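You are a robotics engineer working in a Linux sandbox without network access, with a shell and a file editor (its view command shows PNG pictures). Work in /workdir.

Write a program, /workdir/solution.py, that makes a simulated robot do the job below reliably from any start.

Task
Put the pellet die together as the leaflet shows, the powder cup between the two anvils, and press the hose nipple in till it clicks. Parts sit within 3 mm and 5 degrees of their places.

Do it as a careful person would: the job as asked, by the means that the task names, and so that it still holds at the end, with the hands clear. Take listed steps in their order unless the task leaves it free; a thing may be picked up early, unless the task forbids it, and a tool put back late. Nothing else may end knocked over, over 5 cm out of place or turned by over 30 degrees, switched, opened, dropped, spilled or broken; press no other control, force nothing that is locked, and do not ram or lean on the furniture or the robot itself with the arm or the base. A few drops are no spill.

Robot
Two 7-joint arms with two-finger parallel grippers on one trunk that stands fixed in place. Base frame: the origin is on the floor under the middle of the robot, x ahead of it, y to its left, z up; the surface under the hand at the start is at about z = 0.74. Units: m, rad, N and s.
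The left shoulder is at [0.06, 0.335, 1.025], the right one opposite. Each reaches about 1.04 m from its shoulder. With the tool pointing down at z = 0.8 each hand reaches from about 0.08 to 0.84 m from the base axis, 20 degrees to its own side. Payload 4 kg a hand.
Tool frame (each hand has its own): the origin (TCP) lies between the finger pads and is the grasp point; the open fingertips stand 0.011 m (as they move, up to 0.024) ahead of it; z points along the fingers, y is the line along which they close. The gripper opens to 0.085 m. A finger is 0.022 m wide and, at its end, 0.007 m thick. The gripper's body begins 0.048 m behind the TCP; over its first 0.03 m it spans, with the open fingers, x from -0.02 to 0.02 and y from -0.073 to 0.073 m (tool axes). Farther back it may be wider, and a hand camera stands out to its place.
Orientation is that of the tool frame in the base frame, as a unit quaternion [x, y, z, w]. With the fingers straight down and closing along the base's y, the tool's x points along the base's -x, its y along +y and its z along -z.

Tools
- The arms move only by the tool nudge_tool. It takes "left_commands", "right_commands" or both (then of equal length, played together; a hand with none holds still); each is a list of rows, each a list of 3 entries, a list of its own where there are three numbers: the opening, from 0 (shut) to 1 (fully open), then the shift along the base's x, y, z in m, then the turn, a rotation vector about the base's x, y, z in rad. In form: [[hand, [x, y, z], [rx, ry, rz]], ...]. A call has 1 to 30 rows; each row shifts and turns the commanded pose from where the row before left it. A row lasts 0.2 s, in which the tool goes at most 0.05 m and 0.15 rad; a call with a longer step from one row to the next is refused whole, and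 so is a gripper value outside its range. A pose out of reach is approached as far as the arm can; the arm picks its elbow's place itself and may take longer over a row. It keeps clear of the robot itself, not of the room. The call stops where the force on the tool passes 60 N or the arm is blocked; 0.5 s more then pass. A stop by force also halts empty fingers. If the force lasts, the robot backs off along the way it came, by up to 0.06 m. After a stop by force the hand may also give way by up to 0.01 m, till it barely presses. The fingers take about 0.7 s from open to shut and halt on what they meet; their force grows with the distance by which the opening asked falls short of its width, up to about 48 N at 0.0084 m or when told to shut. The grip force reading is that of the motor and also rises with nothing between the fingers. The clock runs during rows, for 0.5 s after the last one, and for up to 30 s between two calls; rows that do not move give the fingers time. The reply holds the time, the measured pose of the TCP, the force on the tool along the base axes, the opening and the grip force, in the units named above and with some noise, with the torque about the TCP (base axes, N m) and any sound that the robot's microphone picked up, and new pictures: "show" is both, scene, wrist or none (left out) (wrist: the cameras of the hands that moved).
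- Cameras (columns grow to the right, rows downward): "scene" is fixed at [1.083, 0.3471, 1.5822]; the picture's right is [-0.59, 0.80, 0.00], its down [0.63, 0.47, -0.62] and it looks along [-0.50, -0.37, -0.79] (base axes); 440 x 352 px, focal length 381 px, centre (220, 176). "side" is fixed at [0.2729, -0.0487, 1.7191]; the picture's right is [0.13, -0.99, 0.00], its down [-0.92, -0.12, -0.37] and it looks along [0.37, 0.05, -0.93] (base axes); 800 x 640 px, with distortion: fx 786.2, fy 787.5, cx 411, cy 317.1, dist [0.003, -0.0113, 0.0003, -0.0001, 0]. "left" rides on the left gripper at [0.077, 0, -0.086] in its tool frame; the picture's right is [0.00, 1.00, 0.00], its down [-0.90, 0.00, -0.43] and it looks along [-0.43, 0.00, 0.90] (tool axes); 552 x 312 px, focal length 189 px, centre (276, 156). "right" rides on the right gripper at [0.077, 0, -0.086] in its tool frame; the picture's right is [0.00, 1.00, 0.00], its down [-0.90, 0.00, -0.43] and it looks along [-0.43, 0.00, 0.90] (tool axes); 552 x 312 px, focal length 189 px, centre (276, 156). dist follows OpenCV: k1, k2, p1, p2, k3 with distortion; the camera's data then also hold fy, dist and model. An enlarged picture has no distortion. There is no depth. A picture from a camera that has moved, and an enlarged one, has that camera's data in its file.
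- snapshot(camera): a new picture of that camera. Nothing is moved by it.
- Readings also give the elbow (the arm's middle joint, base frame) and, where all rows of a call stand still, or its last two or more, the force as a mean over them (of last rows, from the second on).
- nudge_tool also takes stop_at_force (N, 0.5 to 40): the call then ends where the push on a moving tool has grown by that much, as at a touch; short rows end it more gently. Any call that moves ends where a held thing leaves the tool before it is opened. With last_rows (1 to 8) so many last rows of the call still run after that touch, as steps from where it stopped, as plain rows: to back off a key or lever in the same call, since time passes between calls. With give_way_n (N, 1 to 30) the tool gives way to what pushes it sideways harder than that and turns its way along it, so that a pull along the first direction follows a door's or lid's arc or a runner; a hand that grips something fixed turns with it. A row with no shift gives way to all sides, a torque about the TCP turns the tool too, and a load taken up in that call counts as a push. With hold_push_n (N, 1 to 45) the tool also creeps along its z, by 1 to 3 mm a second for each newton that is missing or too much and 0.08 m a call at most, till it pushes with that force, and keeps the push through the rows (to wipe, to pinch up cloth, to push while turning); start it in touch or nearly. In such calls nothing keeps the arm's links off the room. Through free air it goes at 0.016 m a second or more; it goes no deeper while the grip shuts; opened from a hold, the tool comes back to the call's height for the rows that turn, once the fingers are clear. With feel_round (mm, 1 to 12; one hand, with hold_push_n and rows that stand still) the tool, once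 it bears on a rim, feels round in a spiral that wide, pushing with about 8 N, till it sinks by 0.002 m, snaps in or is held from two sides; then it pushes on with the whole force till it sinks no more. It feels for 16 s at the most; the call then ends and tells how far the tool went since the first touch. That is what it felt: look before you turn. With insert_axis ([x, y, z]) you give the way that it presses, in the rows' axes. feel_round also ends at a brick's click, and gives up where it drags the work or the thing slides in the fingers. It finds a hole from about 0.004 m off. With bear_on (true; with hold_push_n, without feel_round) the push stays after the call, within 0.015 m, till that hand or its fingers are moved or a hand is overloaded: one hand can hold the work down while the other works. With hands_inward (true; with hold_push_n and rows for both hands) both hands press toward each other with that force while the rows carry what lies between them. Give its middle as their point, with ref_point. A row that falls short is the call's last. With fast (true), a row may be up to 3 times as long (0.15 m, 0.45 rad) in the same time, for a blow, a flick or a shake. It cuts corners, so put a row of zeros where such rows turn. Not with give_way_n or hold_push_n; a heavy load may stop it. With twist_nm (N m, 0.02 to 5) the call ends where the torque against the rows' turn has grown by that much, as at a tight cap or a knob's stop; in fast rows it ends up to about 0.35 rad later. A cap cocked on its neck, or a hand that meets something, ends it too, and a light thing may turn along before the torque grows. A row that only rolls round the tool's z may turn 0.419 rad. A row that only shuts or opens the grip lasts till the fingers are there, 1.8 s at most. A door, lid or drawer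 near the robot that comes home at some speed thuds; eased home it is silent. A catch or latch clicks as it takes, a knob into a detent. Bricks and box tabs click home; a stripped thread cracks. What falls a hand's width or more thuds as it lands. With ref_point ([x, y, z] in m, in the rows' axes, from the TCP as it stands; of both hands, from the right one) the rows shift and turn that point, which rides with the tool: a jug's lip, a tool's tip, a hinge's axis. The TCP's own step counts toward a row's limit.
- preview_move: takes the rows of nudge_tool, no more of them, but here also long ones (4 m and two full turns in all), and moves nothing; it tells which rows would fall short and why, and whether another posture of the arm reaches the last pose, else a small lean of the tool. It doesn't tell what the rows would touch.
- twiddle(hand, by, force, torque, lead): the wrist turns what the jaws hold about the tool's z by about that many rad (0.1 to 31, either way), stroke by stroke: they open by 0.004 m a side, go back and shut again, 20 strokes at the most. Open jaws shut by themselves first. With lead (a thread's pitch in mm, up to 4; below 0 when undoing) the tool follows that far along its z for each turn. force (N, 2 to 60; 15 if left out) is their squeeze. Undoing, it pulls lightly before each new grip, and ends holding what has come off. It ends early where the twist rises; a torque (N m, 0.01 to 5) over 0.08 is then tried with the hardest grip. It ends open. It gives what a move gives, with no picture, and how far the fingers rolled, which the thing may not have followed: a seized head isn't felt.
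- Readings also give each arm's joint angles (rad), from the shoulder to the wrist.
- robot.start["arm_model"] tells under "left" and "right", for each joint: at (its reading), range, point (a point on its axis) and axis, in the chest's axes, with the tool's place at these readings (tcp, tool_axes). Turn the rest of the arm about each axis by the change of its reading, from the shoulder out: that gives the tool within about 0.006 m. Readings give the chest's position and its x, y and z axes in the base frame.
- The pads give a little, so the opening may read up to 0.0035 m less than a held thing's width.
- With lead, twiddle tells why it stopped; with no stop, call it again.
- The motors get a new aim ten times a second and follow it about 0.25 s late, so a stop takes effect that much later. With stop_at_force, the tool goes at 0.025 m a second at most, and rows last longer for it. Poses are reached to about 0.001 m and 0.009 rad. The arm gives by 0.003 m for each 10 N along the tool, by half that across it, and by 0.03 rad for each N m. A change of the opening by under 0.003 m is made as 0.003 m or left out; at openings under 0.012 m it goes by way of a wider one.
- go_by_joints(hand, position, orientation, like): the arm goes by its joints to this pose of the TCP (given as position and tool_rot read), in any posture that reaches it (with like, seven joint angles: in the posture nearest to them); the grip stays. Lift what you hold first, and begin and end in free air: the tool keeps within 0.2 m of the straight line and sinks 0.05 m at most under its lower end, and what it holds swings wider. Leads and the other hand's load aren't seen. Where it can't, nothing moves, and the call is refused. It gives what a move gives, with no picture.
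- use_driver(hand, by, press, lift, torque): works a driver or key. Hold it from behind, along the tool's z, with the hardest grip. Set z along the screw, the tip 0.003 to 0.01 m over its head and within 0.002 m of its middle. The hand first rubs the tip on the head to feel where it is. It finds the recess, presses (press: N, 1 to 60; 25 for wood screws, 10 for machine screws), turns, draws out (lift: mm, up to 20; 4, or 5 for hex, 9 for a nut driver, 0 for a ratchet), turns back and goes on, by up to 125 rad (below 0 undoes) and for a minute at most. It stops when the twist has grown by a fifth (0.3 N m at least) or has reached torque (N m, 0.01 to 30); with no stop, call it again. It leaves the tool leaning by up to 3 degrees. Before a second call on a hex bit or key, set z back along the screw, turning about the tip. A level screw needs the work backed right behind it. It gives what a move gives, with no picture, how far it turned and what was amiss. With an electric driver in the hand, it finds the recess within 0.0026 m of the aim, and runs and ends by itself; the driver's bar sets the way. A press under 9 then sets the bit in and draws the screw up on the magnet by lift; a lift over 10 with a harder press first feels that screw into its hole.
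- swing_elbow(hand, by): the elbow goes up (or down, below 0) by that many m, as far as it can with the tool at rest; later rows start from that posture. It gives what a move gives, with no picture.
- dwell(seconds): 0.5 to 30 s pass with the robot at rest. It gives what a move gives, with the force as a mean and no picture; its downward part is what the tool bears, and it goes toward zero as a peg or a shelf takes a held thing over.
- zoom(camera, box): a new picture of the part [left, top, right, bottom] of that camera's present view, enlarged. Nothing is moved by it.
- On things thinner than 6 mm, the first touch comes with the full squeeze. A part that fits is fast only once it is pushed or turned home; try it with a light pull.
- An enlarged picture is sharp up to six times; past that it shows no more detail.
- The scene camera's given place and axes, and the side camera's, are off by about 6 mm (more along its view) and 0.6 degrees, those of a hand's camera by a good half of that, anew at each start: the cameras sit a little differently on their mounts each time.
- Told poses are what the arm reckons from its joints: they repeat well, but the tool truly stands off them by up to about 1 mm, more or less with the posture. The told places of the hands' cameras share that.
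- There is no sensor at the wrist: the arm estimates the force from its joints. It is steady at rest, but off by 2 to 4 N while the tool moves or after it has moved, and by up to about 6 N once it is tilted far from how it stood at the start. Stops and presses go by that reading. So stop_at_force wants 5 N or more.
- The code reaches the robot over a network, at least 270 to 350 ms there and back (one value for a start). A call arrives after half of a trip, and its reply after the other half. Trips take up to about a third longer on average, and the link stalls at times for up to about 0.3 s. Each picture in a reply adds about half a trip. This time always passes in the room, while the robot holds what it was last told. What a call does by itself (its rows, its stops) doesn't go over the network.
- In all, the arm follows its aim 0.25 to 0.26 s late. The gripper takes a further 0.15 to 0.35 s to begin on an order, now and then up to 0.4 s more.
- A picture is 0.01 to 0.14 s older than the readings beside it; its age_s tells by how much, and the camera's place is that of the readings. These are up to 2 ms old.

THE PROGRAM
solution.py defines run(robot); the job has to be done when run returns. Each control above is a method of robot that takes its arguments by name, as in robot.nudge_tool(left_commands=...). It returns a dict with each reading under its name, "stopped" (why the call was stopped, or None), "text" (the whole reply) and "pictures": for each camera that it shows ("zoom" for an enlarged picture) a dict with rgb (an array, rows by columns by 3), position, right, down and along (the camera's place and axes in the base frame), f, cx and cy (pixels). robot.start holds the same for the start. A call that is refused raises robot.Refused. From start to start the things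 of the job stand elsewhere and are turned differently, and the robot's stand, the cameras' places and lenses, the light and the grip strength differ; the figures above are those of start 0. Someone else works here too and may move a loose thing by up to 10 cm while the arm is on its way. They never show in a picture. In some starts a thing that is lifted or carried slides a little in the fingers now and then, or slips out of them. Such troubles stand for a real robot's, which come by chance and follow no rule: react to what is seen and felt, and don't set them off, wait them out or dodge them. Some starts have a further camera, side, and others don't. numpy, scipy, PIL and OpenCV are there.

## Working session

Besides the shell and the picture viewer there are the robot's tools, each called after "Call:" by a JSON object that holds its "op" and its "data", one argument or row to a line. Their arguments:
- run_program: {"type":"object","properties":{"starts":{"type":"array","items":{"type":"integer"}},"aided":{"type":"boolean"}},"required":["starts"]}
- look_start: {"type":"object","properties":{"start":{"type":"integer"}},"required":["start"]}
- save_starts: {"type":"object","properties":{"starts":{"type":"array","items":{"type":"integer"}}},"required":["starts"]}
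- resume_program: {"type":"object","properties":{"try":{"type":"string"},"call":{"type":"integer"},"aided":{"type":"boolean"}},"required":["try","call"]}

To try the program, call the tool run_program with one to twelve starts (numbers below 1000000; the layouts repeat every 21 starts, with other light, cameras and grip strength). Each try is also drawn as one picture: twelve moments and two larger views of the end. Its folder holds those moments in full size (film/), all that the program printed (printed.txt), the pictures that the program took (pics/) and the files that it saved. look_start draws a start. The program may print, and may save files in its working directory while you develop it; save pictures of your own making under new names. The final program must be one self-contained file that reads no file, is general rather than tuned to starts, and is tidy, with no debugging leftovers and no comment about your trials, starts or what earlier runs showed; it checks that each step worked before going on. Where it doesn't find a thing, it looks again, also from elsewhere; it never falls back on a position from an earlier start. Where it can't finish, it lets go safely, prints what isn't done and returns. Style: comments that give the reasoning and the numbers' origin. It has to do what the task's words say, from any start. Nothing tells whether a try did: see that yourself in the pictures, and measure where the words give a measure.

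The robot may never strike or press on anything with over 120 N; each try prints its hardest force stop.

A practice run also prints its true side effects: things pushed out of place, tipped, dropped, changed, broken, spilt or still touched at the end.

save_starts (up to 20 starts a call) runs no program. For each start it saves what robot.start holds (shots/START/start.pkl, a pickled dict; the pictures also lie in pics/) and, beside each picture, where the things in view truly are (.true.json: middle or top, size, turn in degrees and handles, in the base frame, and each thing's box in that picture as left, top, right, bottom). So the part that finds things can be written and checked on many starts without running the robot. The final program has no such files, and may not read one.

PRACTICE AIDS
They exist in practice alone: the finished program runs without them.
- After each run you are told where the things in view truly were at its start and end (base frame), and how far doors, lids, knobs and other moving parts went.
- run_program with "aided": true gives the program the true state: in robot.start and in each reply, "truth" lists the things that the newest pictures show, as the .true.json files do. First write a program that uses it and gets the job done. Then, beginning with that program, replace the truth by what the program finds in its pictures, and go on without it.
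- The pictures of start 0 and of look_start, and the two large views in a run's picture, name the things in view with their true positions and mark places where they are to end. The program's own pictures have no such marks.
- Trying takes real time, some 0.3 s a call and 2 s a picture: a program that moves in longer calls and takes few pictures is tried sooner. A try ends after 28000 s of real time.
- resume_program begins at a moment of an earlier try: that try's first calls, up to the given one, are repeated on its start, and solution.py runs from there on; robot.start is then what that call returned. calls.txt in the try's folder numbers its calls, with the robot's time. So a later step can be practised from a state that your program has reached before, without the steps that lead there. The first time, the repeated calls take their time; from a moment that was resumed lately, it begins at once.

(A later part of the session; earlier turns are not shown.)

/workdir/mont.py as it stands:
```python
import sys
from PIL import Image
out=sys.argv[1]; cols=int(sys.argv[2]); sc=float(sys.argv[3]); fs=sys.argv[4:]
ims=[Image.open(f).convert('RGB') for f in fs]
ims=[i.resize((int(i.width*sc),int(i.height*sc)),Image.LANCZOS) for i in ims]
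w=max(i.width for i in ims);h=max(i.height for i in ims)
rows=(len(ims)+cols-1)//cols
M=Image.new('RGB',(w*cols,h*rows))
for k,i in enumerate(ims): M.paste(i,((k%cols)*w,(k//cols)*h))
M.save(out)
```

View /workdir/v/a.png

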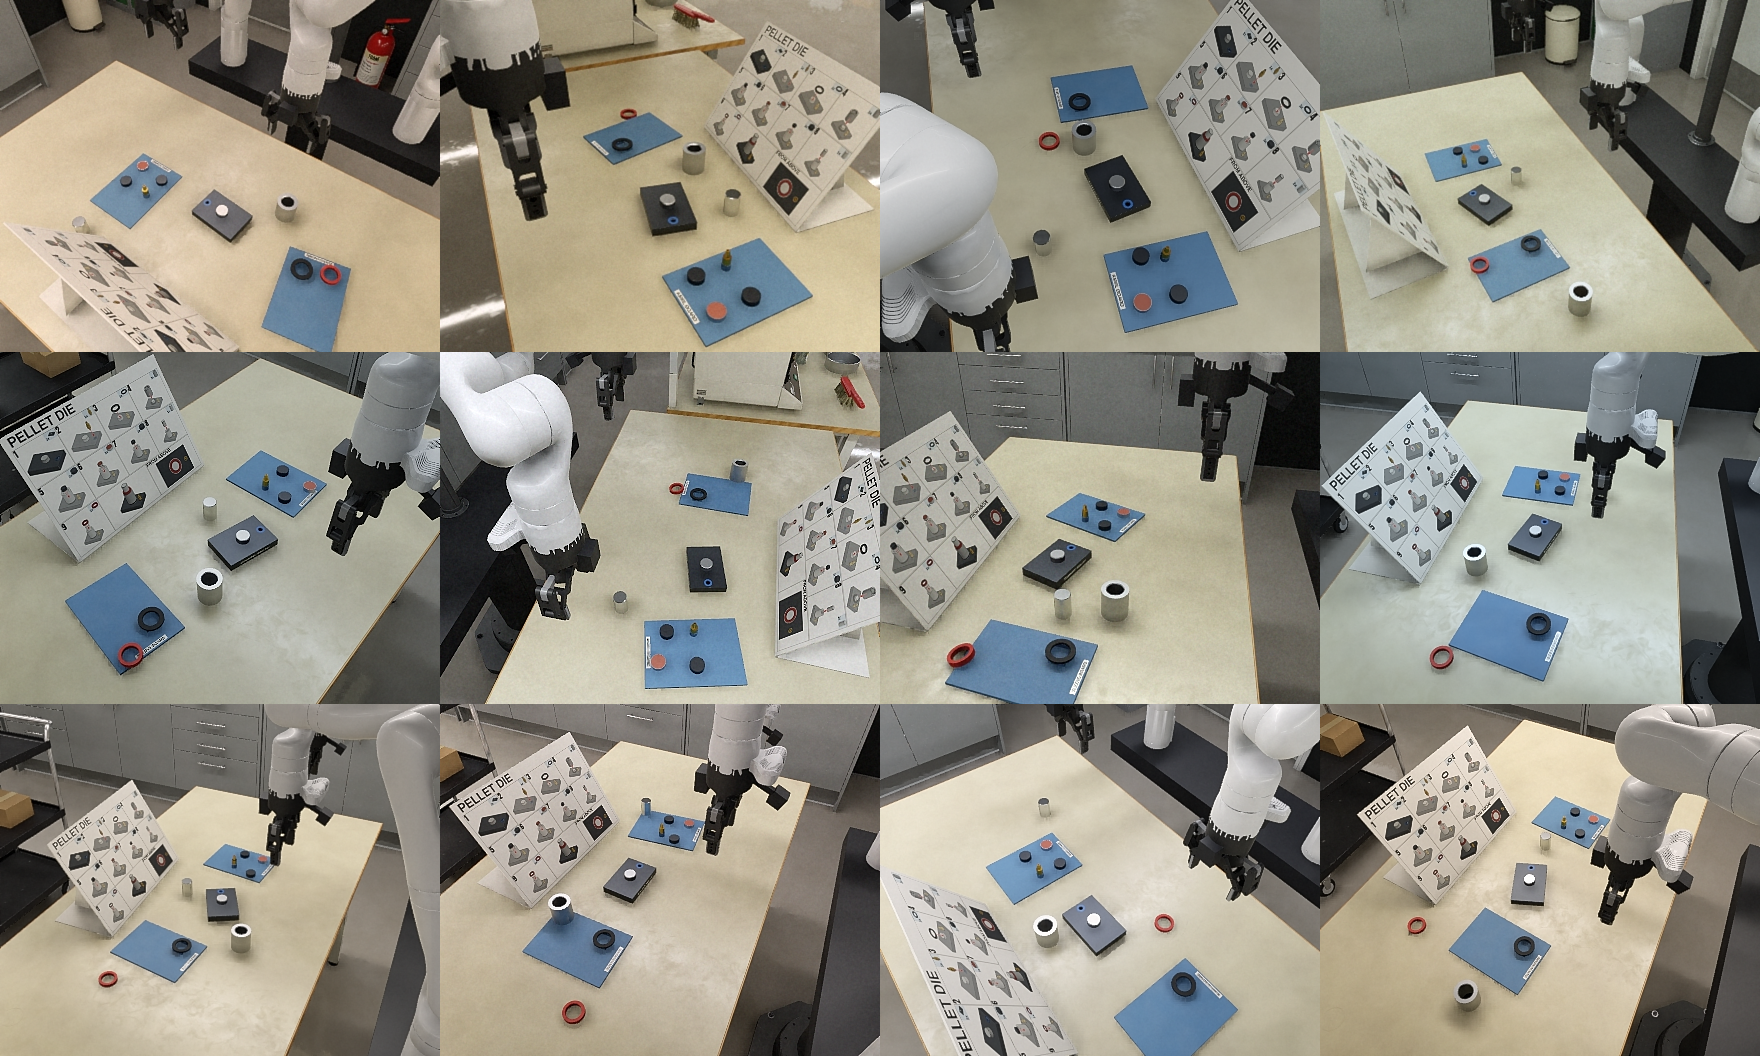

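```bash
cd /workdir; cat > lst2.py <<'E'
import json,glob,pickle,sys
for s in range(int(sys.argv[1]),int(sys.argv[2])):
    th={}
    for f in glob.glob(f'shots/{s}/pics/*.true.json'):
        for t in json.load(open(f))['things']:
            th[(t['name'],tuple(t['centre']))]=t
    st=pickle.load(open(f'shots/{s}/start.pkl','rb'))
    o=f"{s:2d} {'S' if 'side' in st['pictures'] else '-'} "
    for k in sorted(th):
        t=th[k]
        if 'board' in t['name']: continue
        n=t['name'].split()[-1][:4]
        o+=f"{n}({t['centre'][0]:.2f},{t['centre'][1]:.2f},{t['foot_top_z'][0]:.3f}"+(f",T{t['tilt']}" if t['tilt'] else '')+(f",y{t['yaw']:.0f}" if n=='base' else '')+") "
    print(o)
E
python3 lst2.py 0 40
cat > solution.py <<'E'
import numpy as np
from PIL import Image
def save(r,name):
    for k,p in r['pictures'].items():
        Image.fromarray(p['rgb']).save(f'{name}_{k}.png')
def run(robot):
    print(robot.start['text'])
    print(dir(robot))
    r=robot.zoom(camera='scene',box=[0,10,210,230]); print(r['text'], {k:v for k,v in r['pictures']['zoom'].items() if k!='rgb'}, r['pictures']['zoom']['rgb'].shape)
    r=robot.zoom(camera='side',box=[240,0,600,200]); print(r['text'], r['pictures']['zoom']['rgb'].shape)
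    r=robot.zoom(camera='left',box=[176,100,376,256]); print(r['text'], r['pictures']['zoom']['rgb'].shape)
    r=robot.zoom(camera='left',box=[230,130,322,182]); print(r['text'], {k:v for k,v in r['pictures']['zoom'].items() if k!='rgb'},r['pictures']['zoom']['rgb'].shape)
    r=robot.snapshot(camera='left'); print(r['text'], r.keys())
E
```

```text
 0 S seal(0.66,0.28,0.754) anvi(0.66,-0.16,0.746) anvi(0.71,-0.23,0.746) base(0.65,0.04,0.740,y-94) plun(0.89,-0.21,0.740) slee(0.54,0.17,0.740) cup(0.65,-0.23,0.746) nipp(0.71,-0.16,0.750) coll(0.63,0.34,0.746) 
 1 S seal(0.70,0.17,0.754) anvi(0.68,-0.26,0.746) anvi(0.75,-0.34,0.746) base(0.71,-0.08,0.740,y-101) plun(0.83,-0.13,0.740) slee(0.83,0.03,0.740) cup(0.68,-0.34,0.746) nipp(0.74,-0.26,0.750) coll(0.77,0.32,0.740) 
 2 S seal(0.71,0.31,0.754) anvi(0.73,-0.10,0.746) anvi(0.77,-0.19,0.746) base(0.73,0.06,0.740,y-81) plun(0.56,-0.03,0.740) slee(0.69,0.19,0.740) cup(0.70,-0.19,0.746) nipp(0.77,-0.11,0.750) coll(0.62,0.22,0.740) 
 3 S seal(0.65,0.23,0.754) anvi(0.66,-0.16,0.746) anvi(0.71,-0.23,0.746) base(0.71,0.03,0.740,y-67) plun(0.59,-0.03,0.740) slee(0.62,0.43,0.740) cup(0.66,-0.23,0.746) nipp(0.71,-0.16,0.750) coll(0.79,0.24,0.746) 
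 4 S seal(0.71,0.34,0.754) anvi(0.70,-0.11,0.746) anvi(0.77,-0.18,0.746) base(0.70,0.07,0.740,y-105) plun(0.81,0.05,0.740) slee(0.67,0.22,0.740) cup(0.68,-0.18,0.746) nipp(0.77,-0.11,0.750) coll(0.69,0.42,0.746) 
 5 S seal(0.66,0.19,0.754) anvi(0.65,-0.27,0.746) anvi(0.72,-0.33,0.746) base(0.71,-0.08,0.740,y-78) plun(0.53,-0.23,0.740) slee(0.77,0.31,0.738,T9) cup(0.64,-0.34,0.746) nipp(0.70,-0.26,0.750) coll(0.59,0.21,0.739,T8) 
 6 S seal(0.64,0.27,0.754) anvi(0.65,-0.14,0.746) anvi(0.68,-0.23,0.746) base(0.72,0.03,0.740,y-110) plun(0.67,0.17,0.740) slee(0.58,0.14,0.740) cup(0.62,-0.21,0.746) nipp(0.71,-0.16,0.750) coll(0.81,0.31,0.737,T15) 
 7 S seal(0.61,0.28,0.754) anvi(0.65,-0.17,0.746) anvi(0.71,-0.23,0.746) base(0.68,0.03,0.740,y-106) plun(0.53,-0.19,0.740) slee(0.80,0.15,0.740) cup(0.65,-0.23,0.746) nipp(0.71,-0.16,0.750) coll(0.79,0.39,0.740) 
 8 S seal(0.67,0.20,0.754) anvi(0.64,-0.19,0.746) anvi(0.70,-0.29,0.746) base(0.66,-0.01,0.740,y-61) plun(0.78,-0.03,0.740) slee(0.54,0.12,0.740) cup(0.63,-0.28,0.746) nipp(0.71,-0.21,0.750) coll(0.79,0.37,0.740) 
 9 S seal(0.65,0.25,0.754) anvi(0.64,-0.15,0.746) anvi(0.70,-0.24,0.746) base(0.69,0.05,0.740,y-93) plun(0.78,-0.25,0.746) slee(0.78,0.23,0.746) cup(0.63,-0.24,0.746) nipp(0.69,-0.16,0.750) coll(0.62,0.43,0.740) 
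10 S seal(0.63,0.38,0.754) anvi(0.66,-0.06,0.746) anvi(0.71,-0.14,0.746) base(0.69,0.14,0.740,y-88) plun(0.58,-0.26,0.740) slee(0.80,0.10,0.740) cup(0.65,-0.14,0.746) nipp(0.71,-0.06,0.750) coll(0.56,0.24,0.740) 
11 S seal(0.62,0.16,0.754) anvi(0.65,-0.26,0.746) anvi(0.70,-0.34,0.746) base(0.70,-0.02,0.740,y-68) plun(0.72,-0.17,0.740) slee(0.67,0.33,0.740) cup(0.63,-0.33,0.746) nipp(0.70,-0.27,0.750) coll(0.90,0.23,0.740) 
12 S seal(0.66,0.31,0.754) anvi(0.65,-0.10,0.746) anvi(0.70,-0.19,0.746) base(0.69,0.07,0.740,y-98) plun(0.89,-0.19,0.740) slee(0.56,0.18,0.740) cup(0.65,-0.18,0.746) nipp(0.70,-0.11,0.750) coll(0.75,0.37,0.746) 
13 S seal(0.64,0.32,0.754) anvi(0.67,-0.10,0.746) anvi(0.71,-0.18,0.746) base(0.66,0.07,0.740,y-97) plun(0.61,-0.04,0.740) slee(0.78,0.15,0.740) cup(0.65,-0.18,0.746) nipp(0.71,-0.11,0.750) coll(0.68,0.22,0.740) 
14 S seal(0.66,0.16,0.754) anvi(0.66,-0.26,0.746) anvi(0.71,-0.34,0.746) base(0.67,-0.04,0.740,y-105) plun(0.78,-0.16,0.740) slee(0.71,0.28,0.739,T8) cup(0.65,-0.35,0.746) nipp(0.71,-0.26,0.750) coll(0.55,0.19,0.740) 
15 S seal(0.67,0.30,0.754) anvi(0.66,-0.11,0.746) anvi(0.71,-0.18,0.746) base(0.71,0.11,0.740,y-128) plun(0.69,-0.28,0.740) slee(0.50,0.26,0.740) cup(0.67,-0.18,0.746) nipp(0.71,-0.11,0.750) coll(0.80,0.39,0.746) 
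16 S seal(0.66,0.31,0.754) anvi(0.65,-0.10,0.746) anvi(0.70,-0.19,0.746) base(0.70,0.08,0.740,y-92) plun(0.80,-0.02,0.740) slee(0.60,0.21,0.740) cup(0.64,-0.18,0.746) nipp(0.71,-0.11,0.750) coll(0.58,0.48,0.740) 
17 S seal(0.65,0.33,0.754) anvi(0.66,-0.11,0.746) anvi(0.71,-0.18,0.746) base(0.68,0.07,0.740,y-92) plun(0.80,-0.01,0.740) slee(0.55,0.19,0.740) cup(0.65,-0.18,0.746) nipp(0.71,-0.11,0.750) coll(0.69,0.19,0.740) 
18 S seal(0.64,0.30,0.754) anvi(0.66,-0.11,0.746) anvi(0.71,-0.18,0.746) base(0.68,0.07,0.740,y-100) plun(0.86,-0.24,0.740) slee(0.68,0.20,0.740) cup(0.64,-0.20,0.746) nipp(0.71,-0.11,0.750) coll(0.72,0.49,0.740) 
19 S seal(0.66,0.22,0.754) anvi(0.62,-0.21,0.746) anvi(0.70,-0.29,0.746) base(0.69,-0.01,0.740,y-97) plun(0.78,-0.01,0.740) slee(0.55,0.03,0.740) cup(0.63,-0.28,0.746) nipp(0.69,-0.21,0.750) coll(0.70,0.12,0.740) 
20 S seal(0.65,0.33,0.754) anvi(0.66,-0.12,0.746) anvi(0.73,-0.19,0.746) base(0.69,0.11,0.740,y-86) plun(0.58,0.08,0.740) slee(0.63,0.43,0.746) cup(0.66,-0.19,0.746) nipp(0.72,-0.11,0.750) coll(0.62,0.22,0.740) 
21 S seal(0.66,0.28,0.754) anvi(0.66,-0.16,0.746) anvi(0.71,-0.23,0.746) base(0.65,0.04,0.740,y-94) plun(0.89,-0.21,0.740) slee(0.54,0.17,0.740) cup(0.65,-0.23,0.746) nipp(0.71,-0.16,0.750) coll(0.63,0.34,0.746) 
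22 S seal(0.70,0.17,0.754) anvi(0.68,-0.26,0.746) anvi(0.75,-0.34,0.746) base(0.71,-0.08,0.740,y-101) plun(0.83,-0.13,0.740) slee(0.83,0.03,0.740) cup(0.68,-0.34,0.746) nipp(0.74,-0.26,0.750) coll(0.77,0.32,0.740) 
23 S seal(0.71,0.31,0.754) anvi(0.73,-0.10,0.746) anvi(0.77,-0.19,0.746) base(0.73,0.06,0.740,y-81) plun(0.56,-0.03,0.740) slee(0.69,0.19,0.740) cup(0.70,-0.19,0.746) nipp(0.77,-0.11,0.750) coll(0.62,0.22,0.740) 
24 S seal(0.65,0.23,0.754) anvi(0.66,-0.16,0.746) anvi(0.71,-0.23,0.746) base(0.71,0.03,0.740,y-67) plun(0.59,-0.03,0.740) slee(0.62,0.43,0.740) cup(0.66,-0.23,0.746) nipp(0.71,-0.16,0.750) coll(0.79,0.24,0.746) 
25 S seal(0.71,0.34,0.754) anvi(0.70,-0.11,0.746) anvi(0.77,-0.18,0.746) base(0.70,0.07,0.740,y-105) plun(0.81,0.05,0.740) slee(0.67,0.22,0.740) cup(0.68,-0.18,0.746) nipp(0.77,-0.11,0.750) coll(0.69,0.42,0.746) 
26 S seal(0.66,0.19,0.754) anvi(0.65,-0.27,0.746) anvi(0.72,-0.33,0.746) base(0.71,-0.08,0.740,y-78) plun(0.53,-0.23,0.740) slee(0.77,0.31,0.738,T9) cup(0.64,-0.34,0.746) nipp(0.70,-0.26,0.750) coll(0.59,0.21,0.739,T8) 
27 S seal(0.64,0.27,0.754) anvi(0.65,-0.14,0.746) anvi(0.68,-0.23,0.746) base(0.72,0.03,0.740,y-110) plun(0.67,0.17,0.740) slee(0.58,0.14,0.740) cup(0.62,-0.21,0.746) nipp(0.71,-0.16,0.750) coll(0.81,0.31,0.737,T15) 
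28 S seal(0.61,0.28,0.754) anvi(0.65,-0.17,0.746) anvi(0.71,-0.23,0.746) base(0.68,0.03,0.740,y-106) plun(0.53,-0.19,0.740) slee(0.80,0.15,0.740) cup(0.65,-0.23,0.746) nipp(0.71,-0.16,0.750) coll(0.79,0.39,0.740) 
29 S seal(0.67,0.20,0.754) anvi(0.64,-0.19,0.746) anvi(0.70,-0.29,0.746) base(0.66,-0.01,0.740,y-61) plun(0.78,-0.03,0.740) slee(0.54,0.12,0.740) cup(0.63,-0.28,0.746) nipp(0.71,-0.21,0.750) coll(0.79,0.37,0.740) 
30 S seal(0.65,0.25,0.754) anvi(0.64,-0.15,0.746) anvi(0.70,-0.24,0.746) base(0.69,0.05,0.740,y-93) plun(0.78,-0.25,0.746) slee(0.78,0.23,0.746) cup(0.63,-0.24,0.746) nipp(0.69,-0.16,0.750) coll(0.62,0.43,0.740) 
31 S seal(0.63,0.38,0.754) anvi(0.66,-0.06,0.746) anvi(0.71,-0.14,0.746) base(0.69,0.14,0.740,y-88) plun(0.58,-0.26,0.740) slee(0.80,0.10,0.740) cup(0.65,-0.14,0.746) nipp(0.71,-0.06,0.750) coll(0.56,0.24,0.740) 
32 S seal(0.62,0.16,0.754) anvi(0.65,-0.26,0.746) anvi(0.70,-0.34,0.746) base(0.70,-0.02,0.740,y-68) plun(0.72,-0.17,0.740) slee(0.67,0.33,0.740) cup(0.63,-0.33,0.746) nipp(0.70,-0.27,0.750) coll(0.90,0.23,0.740) 
33 S seal(0.66,0.31,0.754) anvi(0.65,-0.10,0.746) anvi(0.70,-0.19,0.746) base(0.69,0.07,0.740,y-98) plun(0.89,-0.19,0.740) slee(0.56,0.18,0.740) cup(0.65,-0.18,0.746) nipp(0.70,-0.11,0.750) coll(0.75,0.37,0.746) 
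34 S seal(0.64,0.32,0.754) anvi(0.67,-0.10,0.746) anvi(0.71,-0.18,0.746) base(0.66,0.07,0.740,y-97) plun(0.61,-0.04,0.740) slee(0.78,0.15,0.740) cup(0.65,-0.18,0.746) nipp(0.71,-0.11,0.750) coll(0.68,0.22,0.740) 
35 S seal(0.66,0.16,0.754) anvi(0.66,-0.26,0.746) anvi(0.71,-0.34,0.746) base(0.67,-0.04,0.740,y-105) plun(0.78,-0.16,0.740) slee(0.71,0.28,0.739,T8) cup(0.65,-0.35,0.746) nipp(0.71,-0.26,0.750) coll(0.55,0.19,0.740) 
36 S seal(0.67,0.30,0.754) anvi(0.66,-0.11,0.746) anvi(0.71,-0.18,0.746) base(0.71,0.11,0.740,y-128) plun(0.69,-0.28,0.740) slee(0.50,0.26,0.740) cup(0.67,-0.18,0.746) nipp(0.71,-0.11,0.750) coll(0.80,0.39,0.746) 
37 S seal(0.66,0.31,0.754) anvi(0.65,-0.10,0.746) anvi(0.70,-0.19,0.746) base(0.70,0.08,0.740,y-92) plun(0.80,-0.02,0.740) slee(0.60,0.21,0.740) cup(0.64,-0.18,0.746) nipp(0.71,-0.11,0.750) coll(0.58,0.48,0.740) 
38 S seal(0.65,0.33,0.754) anvi(0.66,-0.11,0.746) anvi(0.71,-0.18,0.746) base(0.68,0.07,0.740,y-92) plun(0.80,-0.01,0.740) slee(0.55,0.19,0.740) cup(0.65,-0.18,0.746) nipp(0.71,-0.11,0.750) coll(0.69,0.19,0.740) 
39 S seal(0.64,0.30,0.754) anvi(0.66,-0.11,0.746) anvi(0.71,-0.18,0.746) base(0.68,0.07,0.740,y-100) plun(0.86,-0.24,0.740) slee(0.68,0.20,0.740) cup(0.64,-0.20,0.746) nipp(0.71,-0.11,0.750) coll(0.72,0.49,0.740) 
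```

Call:
{"op": "run_program", "data": {
  "starts": [4],
  "aided": true
}}

```text
start 4: the program ran to its end; ended at 2 s after 5 calls; force stops 0; side effects: none; picture: runs/003_start4/film.png
truly, at the start (base frame, m): die base middle [0.696, 0.068, 0.758], turned -105.0 degrees; base seal middle [0.709, 0.34, 0.756], turned -99.0 degrees; die sleeve middle [0.665, 0.216, 0.769], turned 144.0 degrees; sealing collar middle [0.686, 0.417, 0.751], turned 104.0 degrees; die anvil middle [0.705, -0.108, 0.753], turned -90.0 degrees; die anvil middle [0.765, -0.185, 0.753], turned -90.0 degrees; garnet powder cup middle [0.679, -0.179, 0.752], turned 103.0 degrees; die plunger middle [0.811, 0.048, 0.765], turned 121.0 degrees; hose nipple middle [0.765, -0.11, 0.77], turned -90.0 degrees
truly, at the end (base frame, m): die base middle [0.696, 0.068, 0.758], turned -105.0 degrees; base seal middle [0.709, 0.34, 0.756], turned -99.0 degrees; die sleeve middle [0.665, 0.216, 0.769], turned 144.0 degrees; sealing collar middle [0.686, 0.417, 0.751], turned 104.0 degrees; die anvil middle [0.705, -0.108, 0.753], turned -90.0 degrees; die anvil middle [0.765, -0.185, 0.753], turned -90.0 degrees; garnet powder cup middle [0.679, -0.179, 0.752], turned 103.0 degrees; die plunger middle [0.811, 0.048, 0.765], turned 121.0 degrees; hose nipple middle [0.765, -0.11, 0.77], turned -90.0 degrees
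clock: 0.0
left_position: [0.4297, 0.1637, 1.0723]
left_tool_rot: [0.0, 1.0, 0.0, -0.001]
left_contact_force: [0.0, 0.0, 0.0]
left_torque: [0.0, 0.0, 0.0]
left_opening: 0.0853
left_grip_force: 0.1
left_joint angles: [-0.08, 0.297, -0.679, 1.492, 0.187, 1.421, 2.536]
left_elbow: [0.1782, 0.3458, 1.428]
right_position: [0.41, -0.2079, 1.0881]
right_tool_rot: [0.0, 1.0, 0.0, 0.0]
right_contact_force: [0.0, 0.0, 0.0]
right_torque: [0.0, 0.0, 0.0]
right_opening: 0.0853
right_grip_force: 0.1
right_joint angles: [-0.574, 0.365, -1.274, 1.543, 0.349, 1.492, 2.433]
right_elbow: [0.176, -0.417, 1.4201]
chest position: [-0.0001, 0.0, 1.0247]
chest axes: [[1.0, 0.0, 0.0], [0.0, 1.0, 0.0], [0.0, 0.0, 1.0]]
['Refused', '__class__', '__delattr__', '__dict__', '__dir__', '__doc__', '__eq__', '__firstlineno__', '__format__', '__ge__', '__getattr__', '__getattribute__', '__getstate__', '__gt__', '__hash__', '__init__', '__init_subclass__', '__le__', '__lt__', '__module__', '__ne__', '__new__', '__reduce__', '__reduce_ex__', '__repr__', '__setattr__', '__sizeof__', '__static_attributes__', '__str__', '__subclasshook__', '__weakref__', '_answer', '_n', 'start']
1.60 times; it has an f, cx and cy of its own {'position': array([0.2903, 0.6187, 1.5608]), 'right': array([-0.7668, -0.6419,  0.    ]), 'down': array([-0.4755,  0.568 , -0.6717]), 'along': array([ 0.4312, -0.5151, -0.7408]), 'f': 758.4, 'cx': 352.0, 'cy': 265.6, 'age_s': 0.047} (352, 440, 3)
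2.22 times; it has an f, cx and cy of its own (640, 800, 3)
2.00 times; it has an f, cx and cy of its own (312, 552, 3)
6.00 times; it has an f, cx and cy of its own {'position': array([0.353 , 0.1642, 1.159 ]), 'right': array([1.9e-03, 1.0e+00, 1.0e-04]), 'down': array([ 0.9033, -0.0017,  0.4291]), 'along': array([ 4.291e-01, -7.000e-04, -9.033e-01]), 'f': 1135.5, 'cx': 276.0, 'cy': 156.0, 'age_s': 0.026} (312, 552, 3)
taken dict_keys(['stopped', 'text', 'taken', 'truth', 'pictures'])
```

```bash
cd /workdir; ls -R runs/003_start4 | head -50; cat runs/003_start4/calls.txt; python3 mont.py v/a.png 2 1.5 runs/003_start4/pics/*zoom*.png
```

```text
runs/003_start4:
calls.txt
film
film.png
pics
printed.txt
solution.py

runs/003_start4/film:
00_0s.png
01_0s.png
02_0s.png
03_0s.png
04_0s.png
05_0s.png
06_2s.png
07_2s.png
08_2s.png
09_2s.png
10_2s.png
11_2s.png

runs/003_start4/pics:
000_left.json
000_left.png
000_right.json
000_right.png
000_scene.json
000_scene.png
000_side.json
000_side.png
001_zoom.json
001_zoom.png
002_zoom.json
002_zoom.png
003_zoom.json
003_zoom.png
004_zoom.json
004_zoom.png
005_left.json
005_left.png
1 0.2 s zoom
2 0.6 s zoom
3 1.1 s zoom
4 1.5 s zoom
5 1.9 s snapshot
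```

View /workdir/v/a.png

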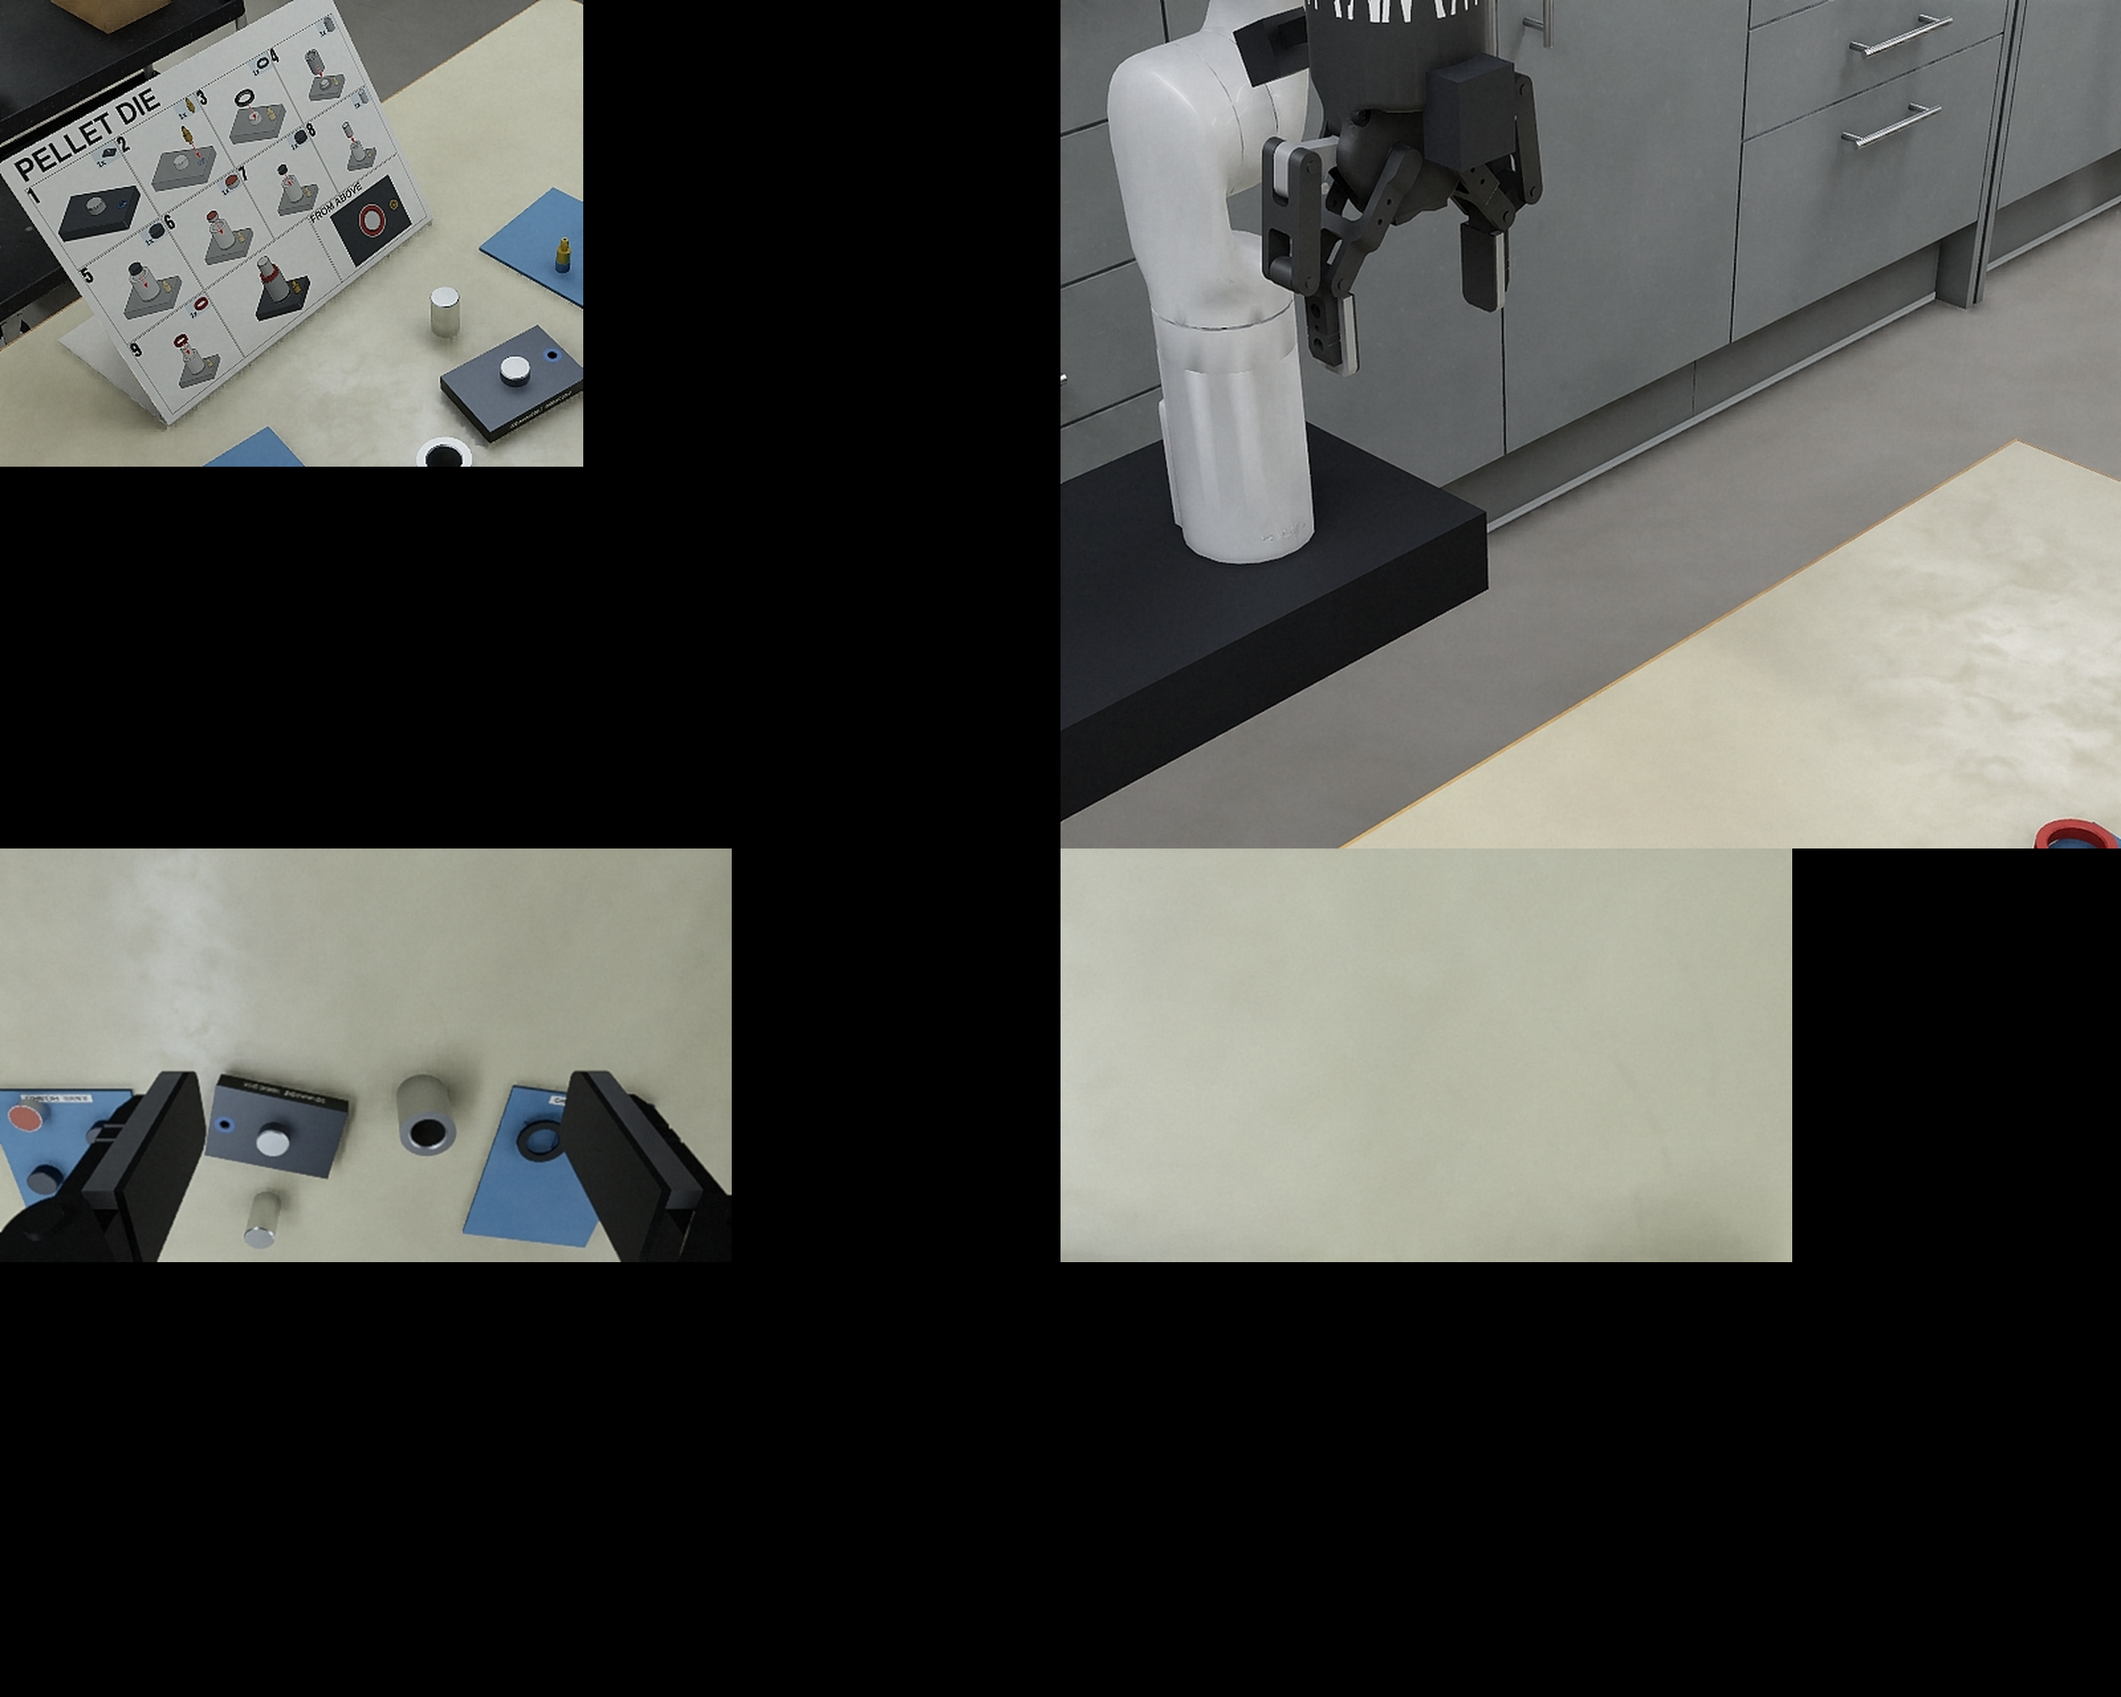

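```bash
cd /workdir; cat > lib0.py <<'E'
import numpy as np
from scipy.spatial.transform import Rotation as Rot
DOWN=Rot.from_quat([0,1,0,0])
def down(yaw=0.): return Rot.from_rotvec([0,0,yaw])*DOWN
class Arm:
    def __init__(s,robot,side):
        s.robot,s.side=robot,side; s.take(robot.start); s.grip=min(1.,s.opening/0.085); s.cp,s.cR=s.p.copy(),s.R
    def take(s,r):
        s.r=r
        if s.side+'_position' in r:
            s.p=np.array(r[s.side+'_position']); s.R=Rot.from_quat(r[s.side+'_tool_rot']); s.f=np.array(r[s.side+'_contact_force']); s.opening=r[s.side+'_opening']
    def rows(s,rows,**k):
        r=s.robot.nudge_tool(**{s.side+'_commands':rows},**k); s.take(r); return r
    def move(s,p,R=None,grip=None,step=0.04,**k):
        if grip is not None: s.grip=grip
        d=np.array(p)-s.p; w=((R if R is not None else s.R)*s.R.inv()).as_rotvec()
        n=max(1,int(np.ceil(max(np.linalg.norm(d)/step,np.linalg.norm(w)/0.14))))
        while n>0:
            pass
            break
        rows=[[s.grip,list(d/n),list(w/n)]]*n
        for i in range(0,n,30): r=s.rows(rows[i:i+30],**k)
        return r
    def cam(s):
        M=s.R.as_matrix()
        return dict(position=s.p+M@[0.077,0,-0.086],right=M@[0,1,0],down=M@[-.9026,0,-.4303],along=M@[-.4303,0,.9026],f=189.3,cx=276,cy=156)
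    def zoom(s,P,z):
        c=s.cam(); d=np.array(P)-c['position']; u=c['cx']+c['f']*(d@c['right'])/(d@c['along']); v=c['cy']+c['f']*(d@c['down'])/(d@c['along'])
        return s.robot.zoom(camera=s.side,box=[u-276/z,v-156/z,u+276/z,v+156/z])
def truth(robot):
    o={}
    for t in robot.start['truth']: o.setdefault(t['name'],[]).append(t)
    return o
E
cat lib0.py > solution.py; cat >> solution.py <<'E'
def run(robot):
    print(robot.start['truth'])
    for b in ([0,70,110,158],[60,20,170,108],[20,130,130,218],[90,80,200,168]):
        robot.zoom(camera='scene',box=b)
    T=truth(robot)
    L,R=Arm(robot,'left'),Arm(robot,'right')
    for n,z in (('die base',2.5),('die sleeve',4),('base seal',4),('sealing collar',4)):
        P=np.array(T[n][0]['centre'])
        r=L.move(P+[0,0,0.09],down()); print(r['text'])
        L.zoom(P,z)
    L.move([0.45,0.35,1.0])
    for n,z in (('die plunger',4),('hose nipple',5),('die anvil',5),('garnet powder cup',5)):
        P=np.array(T[n][0]['centre'])
        r=R.move(P+[0,0,0.09],down()); print(r['text'])
        R.zoom(P,z)
E
```

```text
(no output)
```

Call:
{"op": "run_program", "data": {
  "starts": [4],
  "aided": true
}}

```text
start 4: the program ran to its end; ended at 24 s after 21 calls; force stops 0; side effects: none; picture: runs/004_start4/film.png
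truly, at the start (base frame, m): die base middle [0.696, 0.068, 0.758], turned -105.0 degrees; base seal middle [0.709, 0.34, 0.756], turned -99.0 degrees; die sleeve middle [0.665, 0.216, 0.769], turned 144.0 degrees; sealing collar middle [0.686, 0.417, 0.751], turned 104.0 degrees; die anvil middle [0.705, -0.108, 0.753], turned -90.0 degrees; die anvil middle [0.765, -0.185, 0.753], turned -90.0 degrees; garnet powder cup middle [0.679, -0.179, 0.752], turned 103.0 degrees; die plunger middle [0.811, 0.048, 0.765], turned 121.0 degrees; hose nipple middle [0.765, -0.11, 0.77], turned -90.0 degrees
truly, at the end (base frame, m): die base middle [0.696, 0.068, 0.758], turned -105.0 degrees; base seal middle [0.709, 0.34, 0.756], turned -99.0 degrees; die sleeve middle [0.665, 0.216, 0.769], turned 144.0 degrees; sealing collar middle [0.686, 0.417, 0.751], turned 104.0 degrees; die anvil middle [0.705, -0.108, 0.753], turned -90.0 degrees; die anvil middle [0.765, -0.185, 0.753], turned -90.0 degrees; garnet powder cup middle [0.679, -0.179, 0.752], turned 103.0 degrees; die plunger middle [0.811, 0.048, 0.765], turned 121.0 degrees; hose nipple middle [0.765, -0.11, 0.77], turned -90.0 degrees; anvil board middle [0.76, -0.15, 0.75], turned -90.0 degrees; sleeve board middle [0.766, 0.364, 0.747], turned -99.0 degrees
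t_position: [0.45, 0.3491, 1.0004]
left_tool_rot: [0.001, 1.0, 0.0, 0.002]
left_contact_force: [-0.5, 1.3, -1.5]
left_torque: [-0.15, -0.11, -0.06]
left_opening: 0.0853
left_grip_force: 0.0
left_joint angles: [-0.616, 0.328, -0.749, 1.714, 0.239, 1.19, 2.948]
left_elbow: [0.1631, 0.412, 1.425]
right_position: [0.7236, -0.0609, 0.8942]
right_tool_rot: [0.0, 1.0, 0.003, 0.005]
right_contact_force: [-1.3, -0.2, 0.7]
right_torque: [-0.05, -0.17, 0.01]
right_opening: 0.0853
right_grip_force: 0.0
right_joint angles: [0.365, 1.314, -0.791, 0.073, 0.778, 1.763, 2.723]
right_elbow: [0.4421, -0.192, 1.136]
right hand out of reach, approached as far as the arm can: row 2 (row 2: joint 4 at its end (1 is at the shoulder); short by 0.011 m and 0.0 rad)
right joints allow a turn about the tool's z of: [5.76, -0.349]
chest position: [-0.0001, 0.0, 1.0247]
chest axes: [[1.0, 0.0, 0.0], [0.0, 1.0, 0.0], [0.0, 0.0, 1.0]]
clock: 21.6
left_position: [0.45, 0.3491, 1.0003]
left_tool_rot: [0.001, 1.0, 0.0, 0.002]
left_contact_force: [-0.5, 1.8, -1.3]
left_torque: [-0.18, -0.1, -0.08]
left_opening: 0.0853
left_grip_force: 0.1
left_joint angles: [-0.616, 0.328, -0.749, 1.714, 0.239, 1.19, 2.948]
left_elbow: [0.163, 0.4118, 1.4241]
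right_position: [0.7052, -0.1081, 0.843]
right_tool_rot: [0.001, 1.0, 0.0, 0.001]
right_contact_force: [0.1, -1.1, -0.2]
right_torque: [0.13, 0.0, 0.1]
right_opening: 0.0853
right_grip_force: 0.0
right_joint angles: [0.119, 1.211, -0.866, 0.663, 0.801, 1.475, 2.531]
right_elbow: [0.45, -0.2909, 1.178]
right joints allow a turn about the tool's z of: [5.934, -0.524]
chest position: [-0.0001, 0.0, 1.0247]
chest axes: [[1.0, -0.0001, 0.0], [0.0001, 1.0, 0.0], [0.0, 0.0, 1.0]]
clock: 23.3
left_position: [0.4503, 0.3487, 1.0003]
left_tool_rot: [0.001, 1.0, 0.0, 0.002]
left_contact_force: [-1.0, 1.1, -0.5]
left_torque: [-0.12, -0.19, -0.04]
left_opening: 0.0853
left_grip_force: 0.1
left_joint angles: [-0.614, 0.33, -0.749, 1.714, 0.241, 1.19, 2.948]
left_elbow: [0.1639, 0.412, 1.424]
right_position: [0.679, -0.1788, 0.8419]
right_tool_rot: [0.001, 1.0, 0.0, 0.001]
right_contact_force: [-1.6, 0.2, 0.5]
right_torque: [-0.16, -0.31, -0.02]
right_opening: 0.0853
right_grip_force: 0.1
right_joint angles: [-0.073, 1.11, -0.878, 0.969, 0.785, 1.347, 2.506]
right_elbow: [0.4329, -0.3649, 1.216]
right joints allow a turn about the tool's z of: [6.283, -0.524]
chest position: [-0.0001, 0.0, 1.0247]
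chest axes: [[1.0, -0.0001, 0.0], [0.0001, 1.0, 0.0], [0.0, 0.0, 1.0]]
```

```bash
cd /workdir; ls runs/004_start4/pics/*zoom*.png | wc -l; F=(runs/004_start4/pics/*zoom*.png); python3 mont.py v/a.png 2 1.6 ${F[@]:0:4};  python3 mont.py v/b.png 3 1 ${F[@]:4}; grep -E "out of reach" runs/004_start4/printed.txt
```

```text
12
right hand out of reach, approached as far as the arm can: row 11 (row 11: joint 4 at its end (1 is at the shoulder); short by 0.035 m and 0.0 rad)
right hand out of reach, approached as far as the arm can: row 2 (row 2: joint 4 at its end (1 is at the shoulder); short by 0.011 m and 0.0 rad)
```

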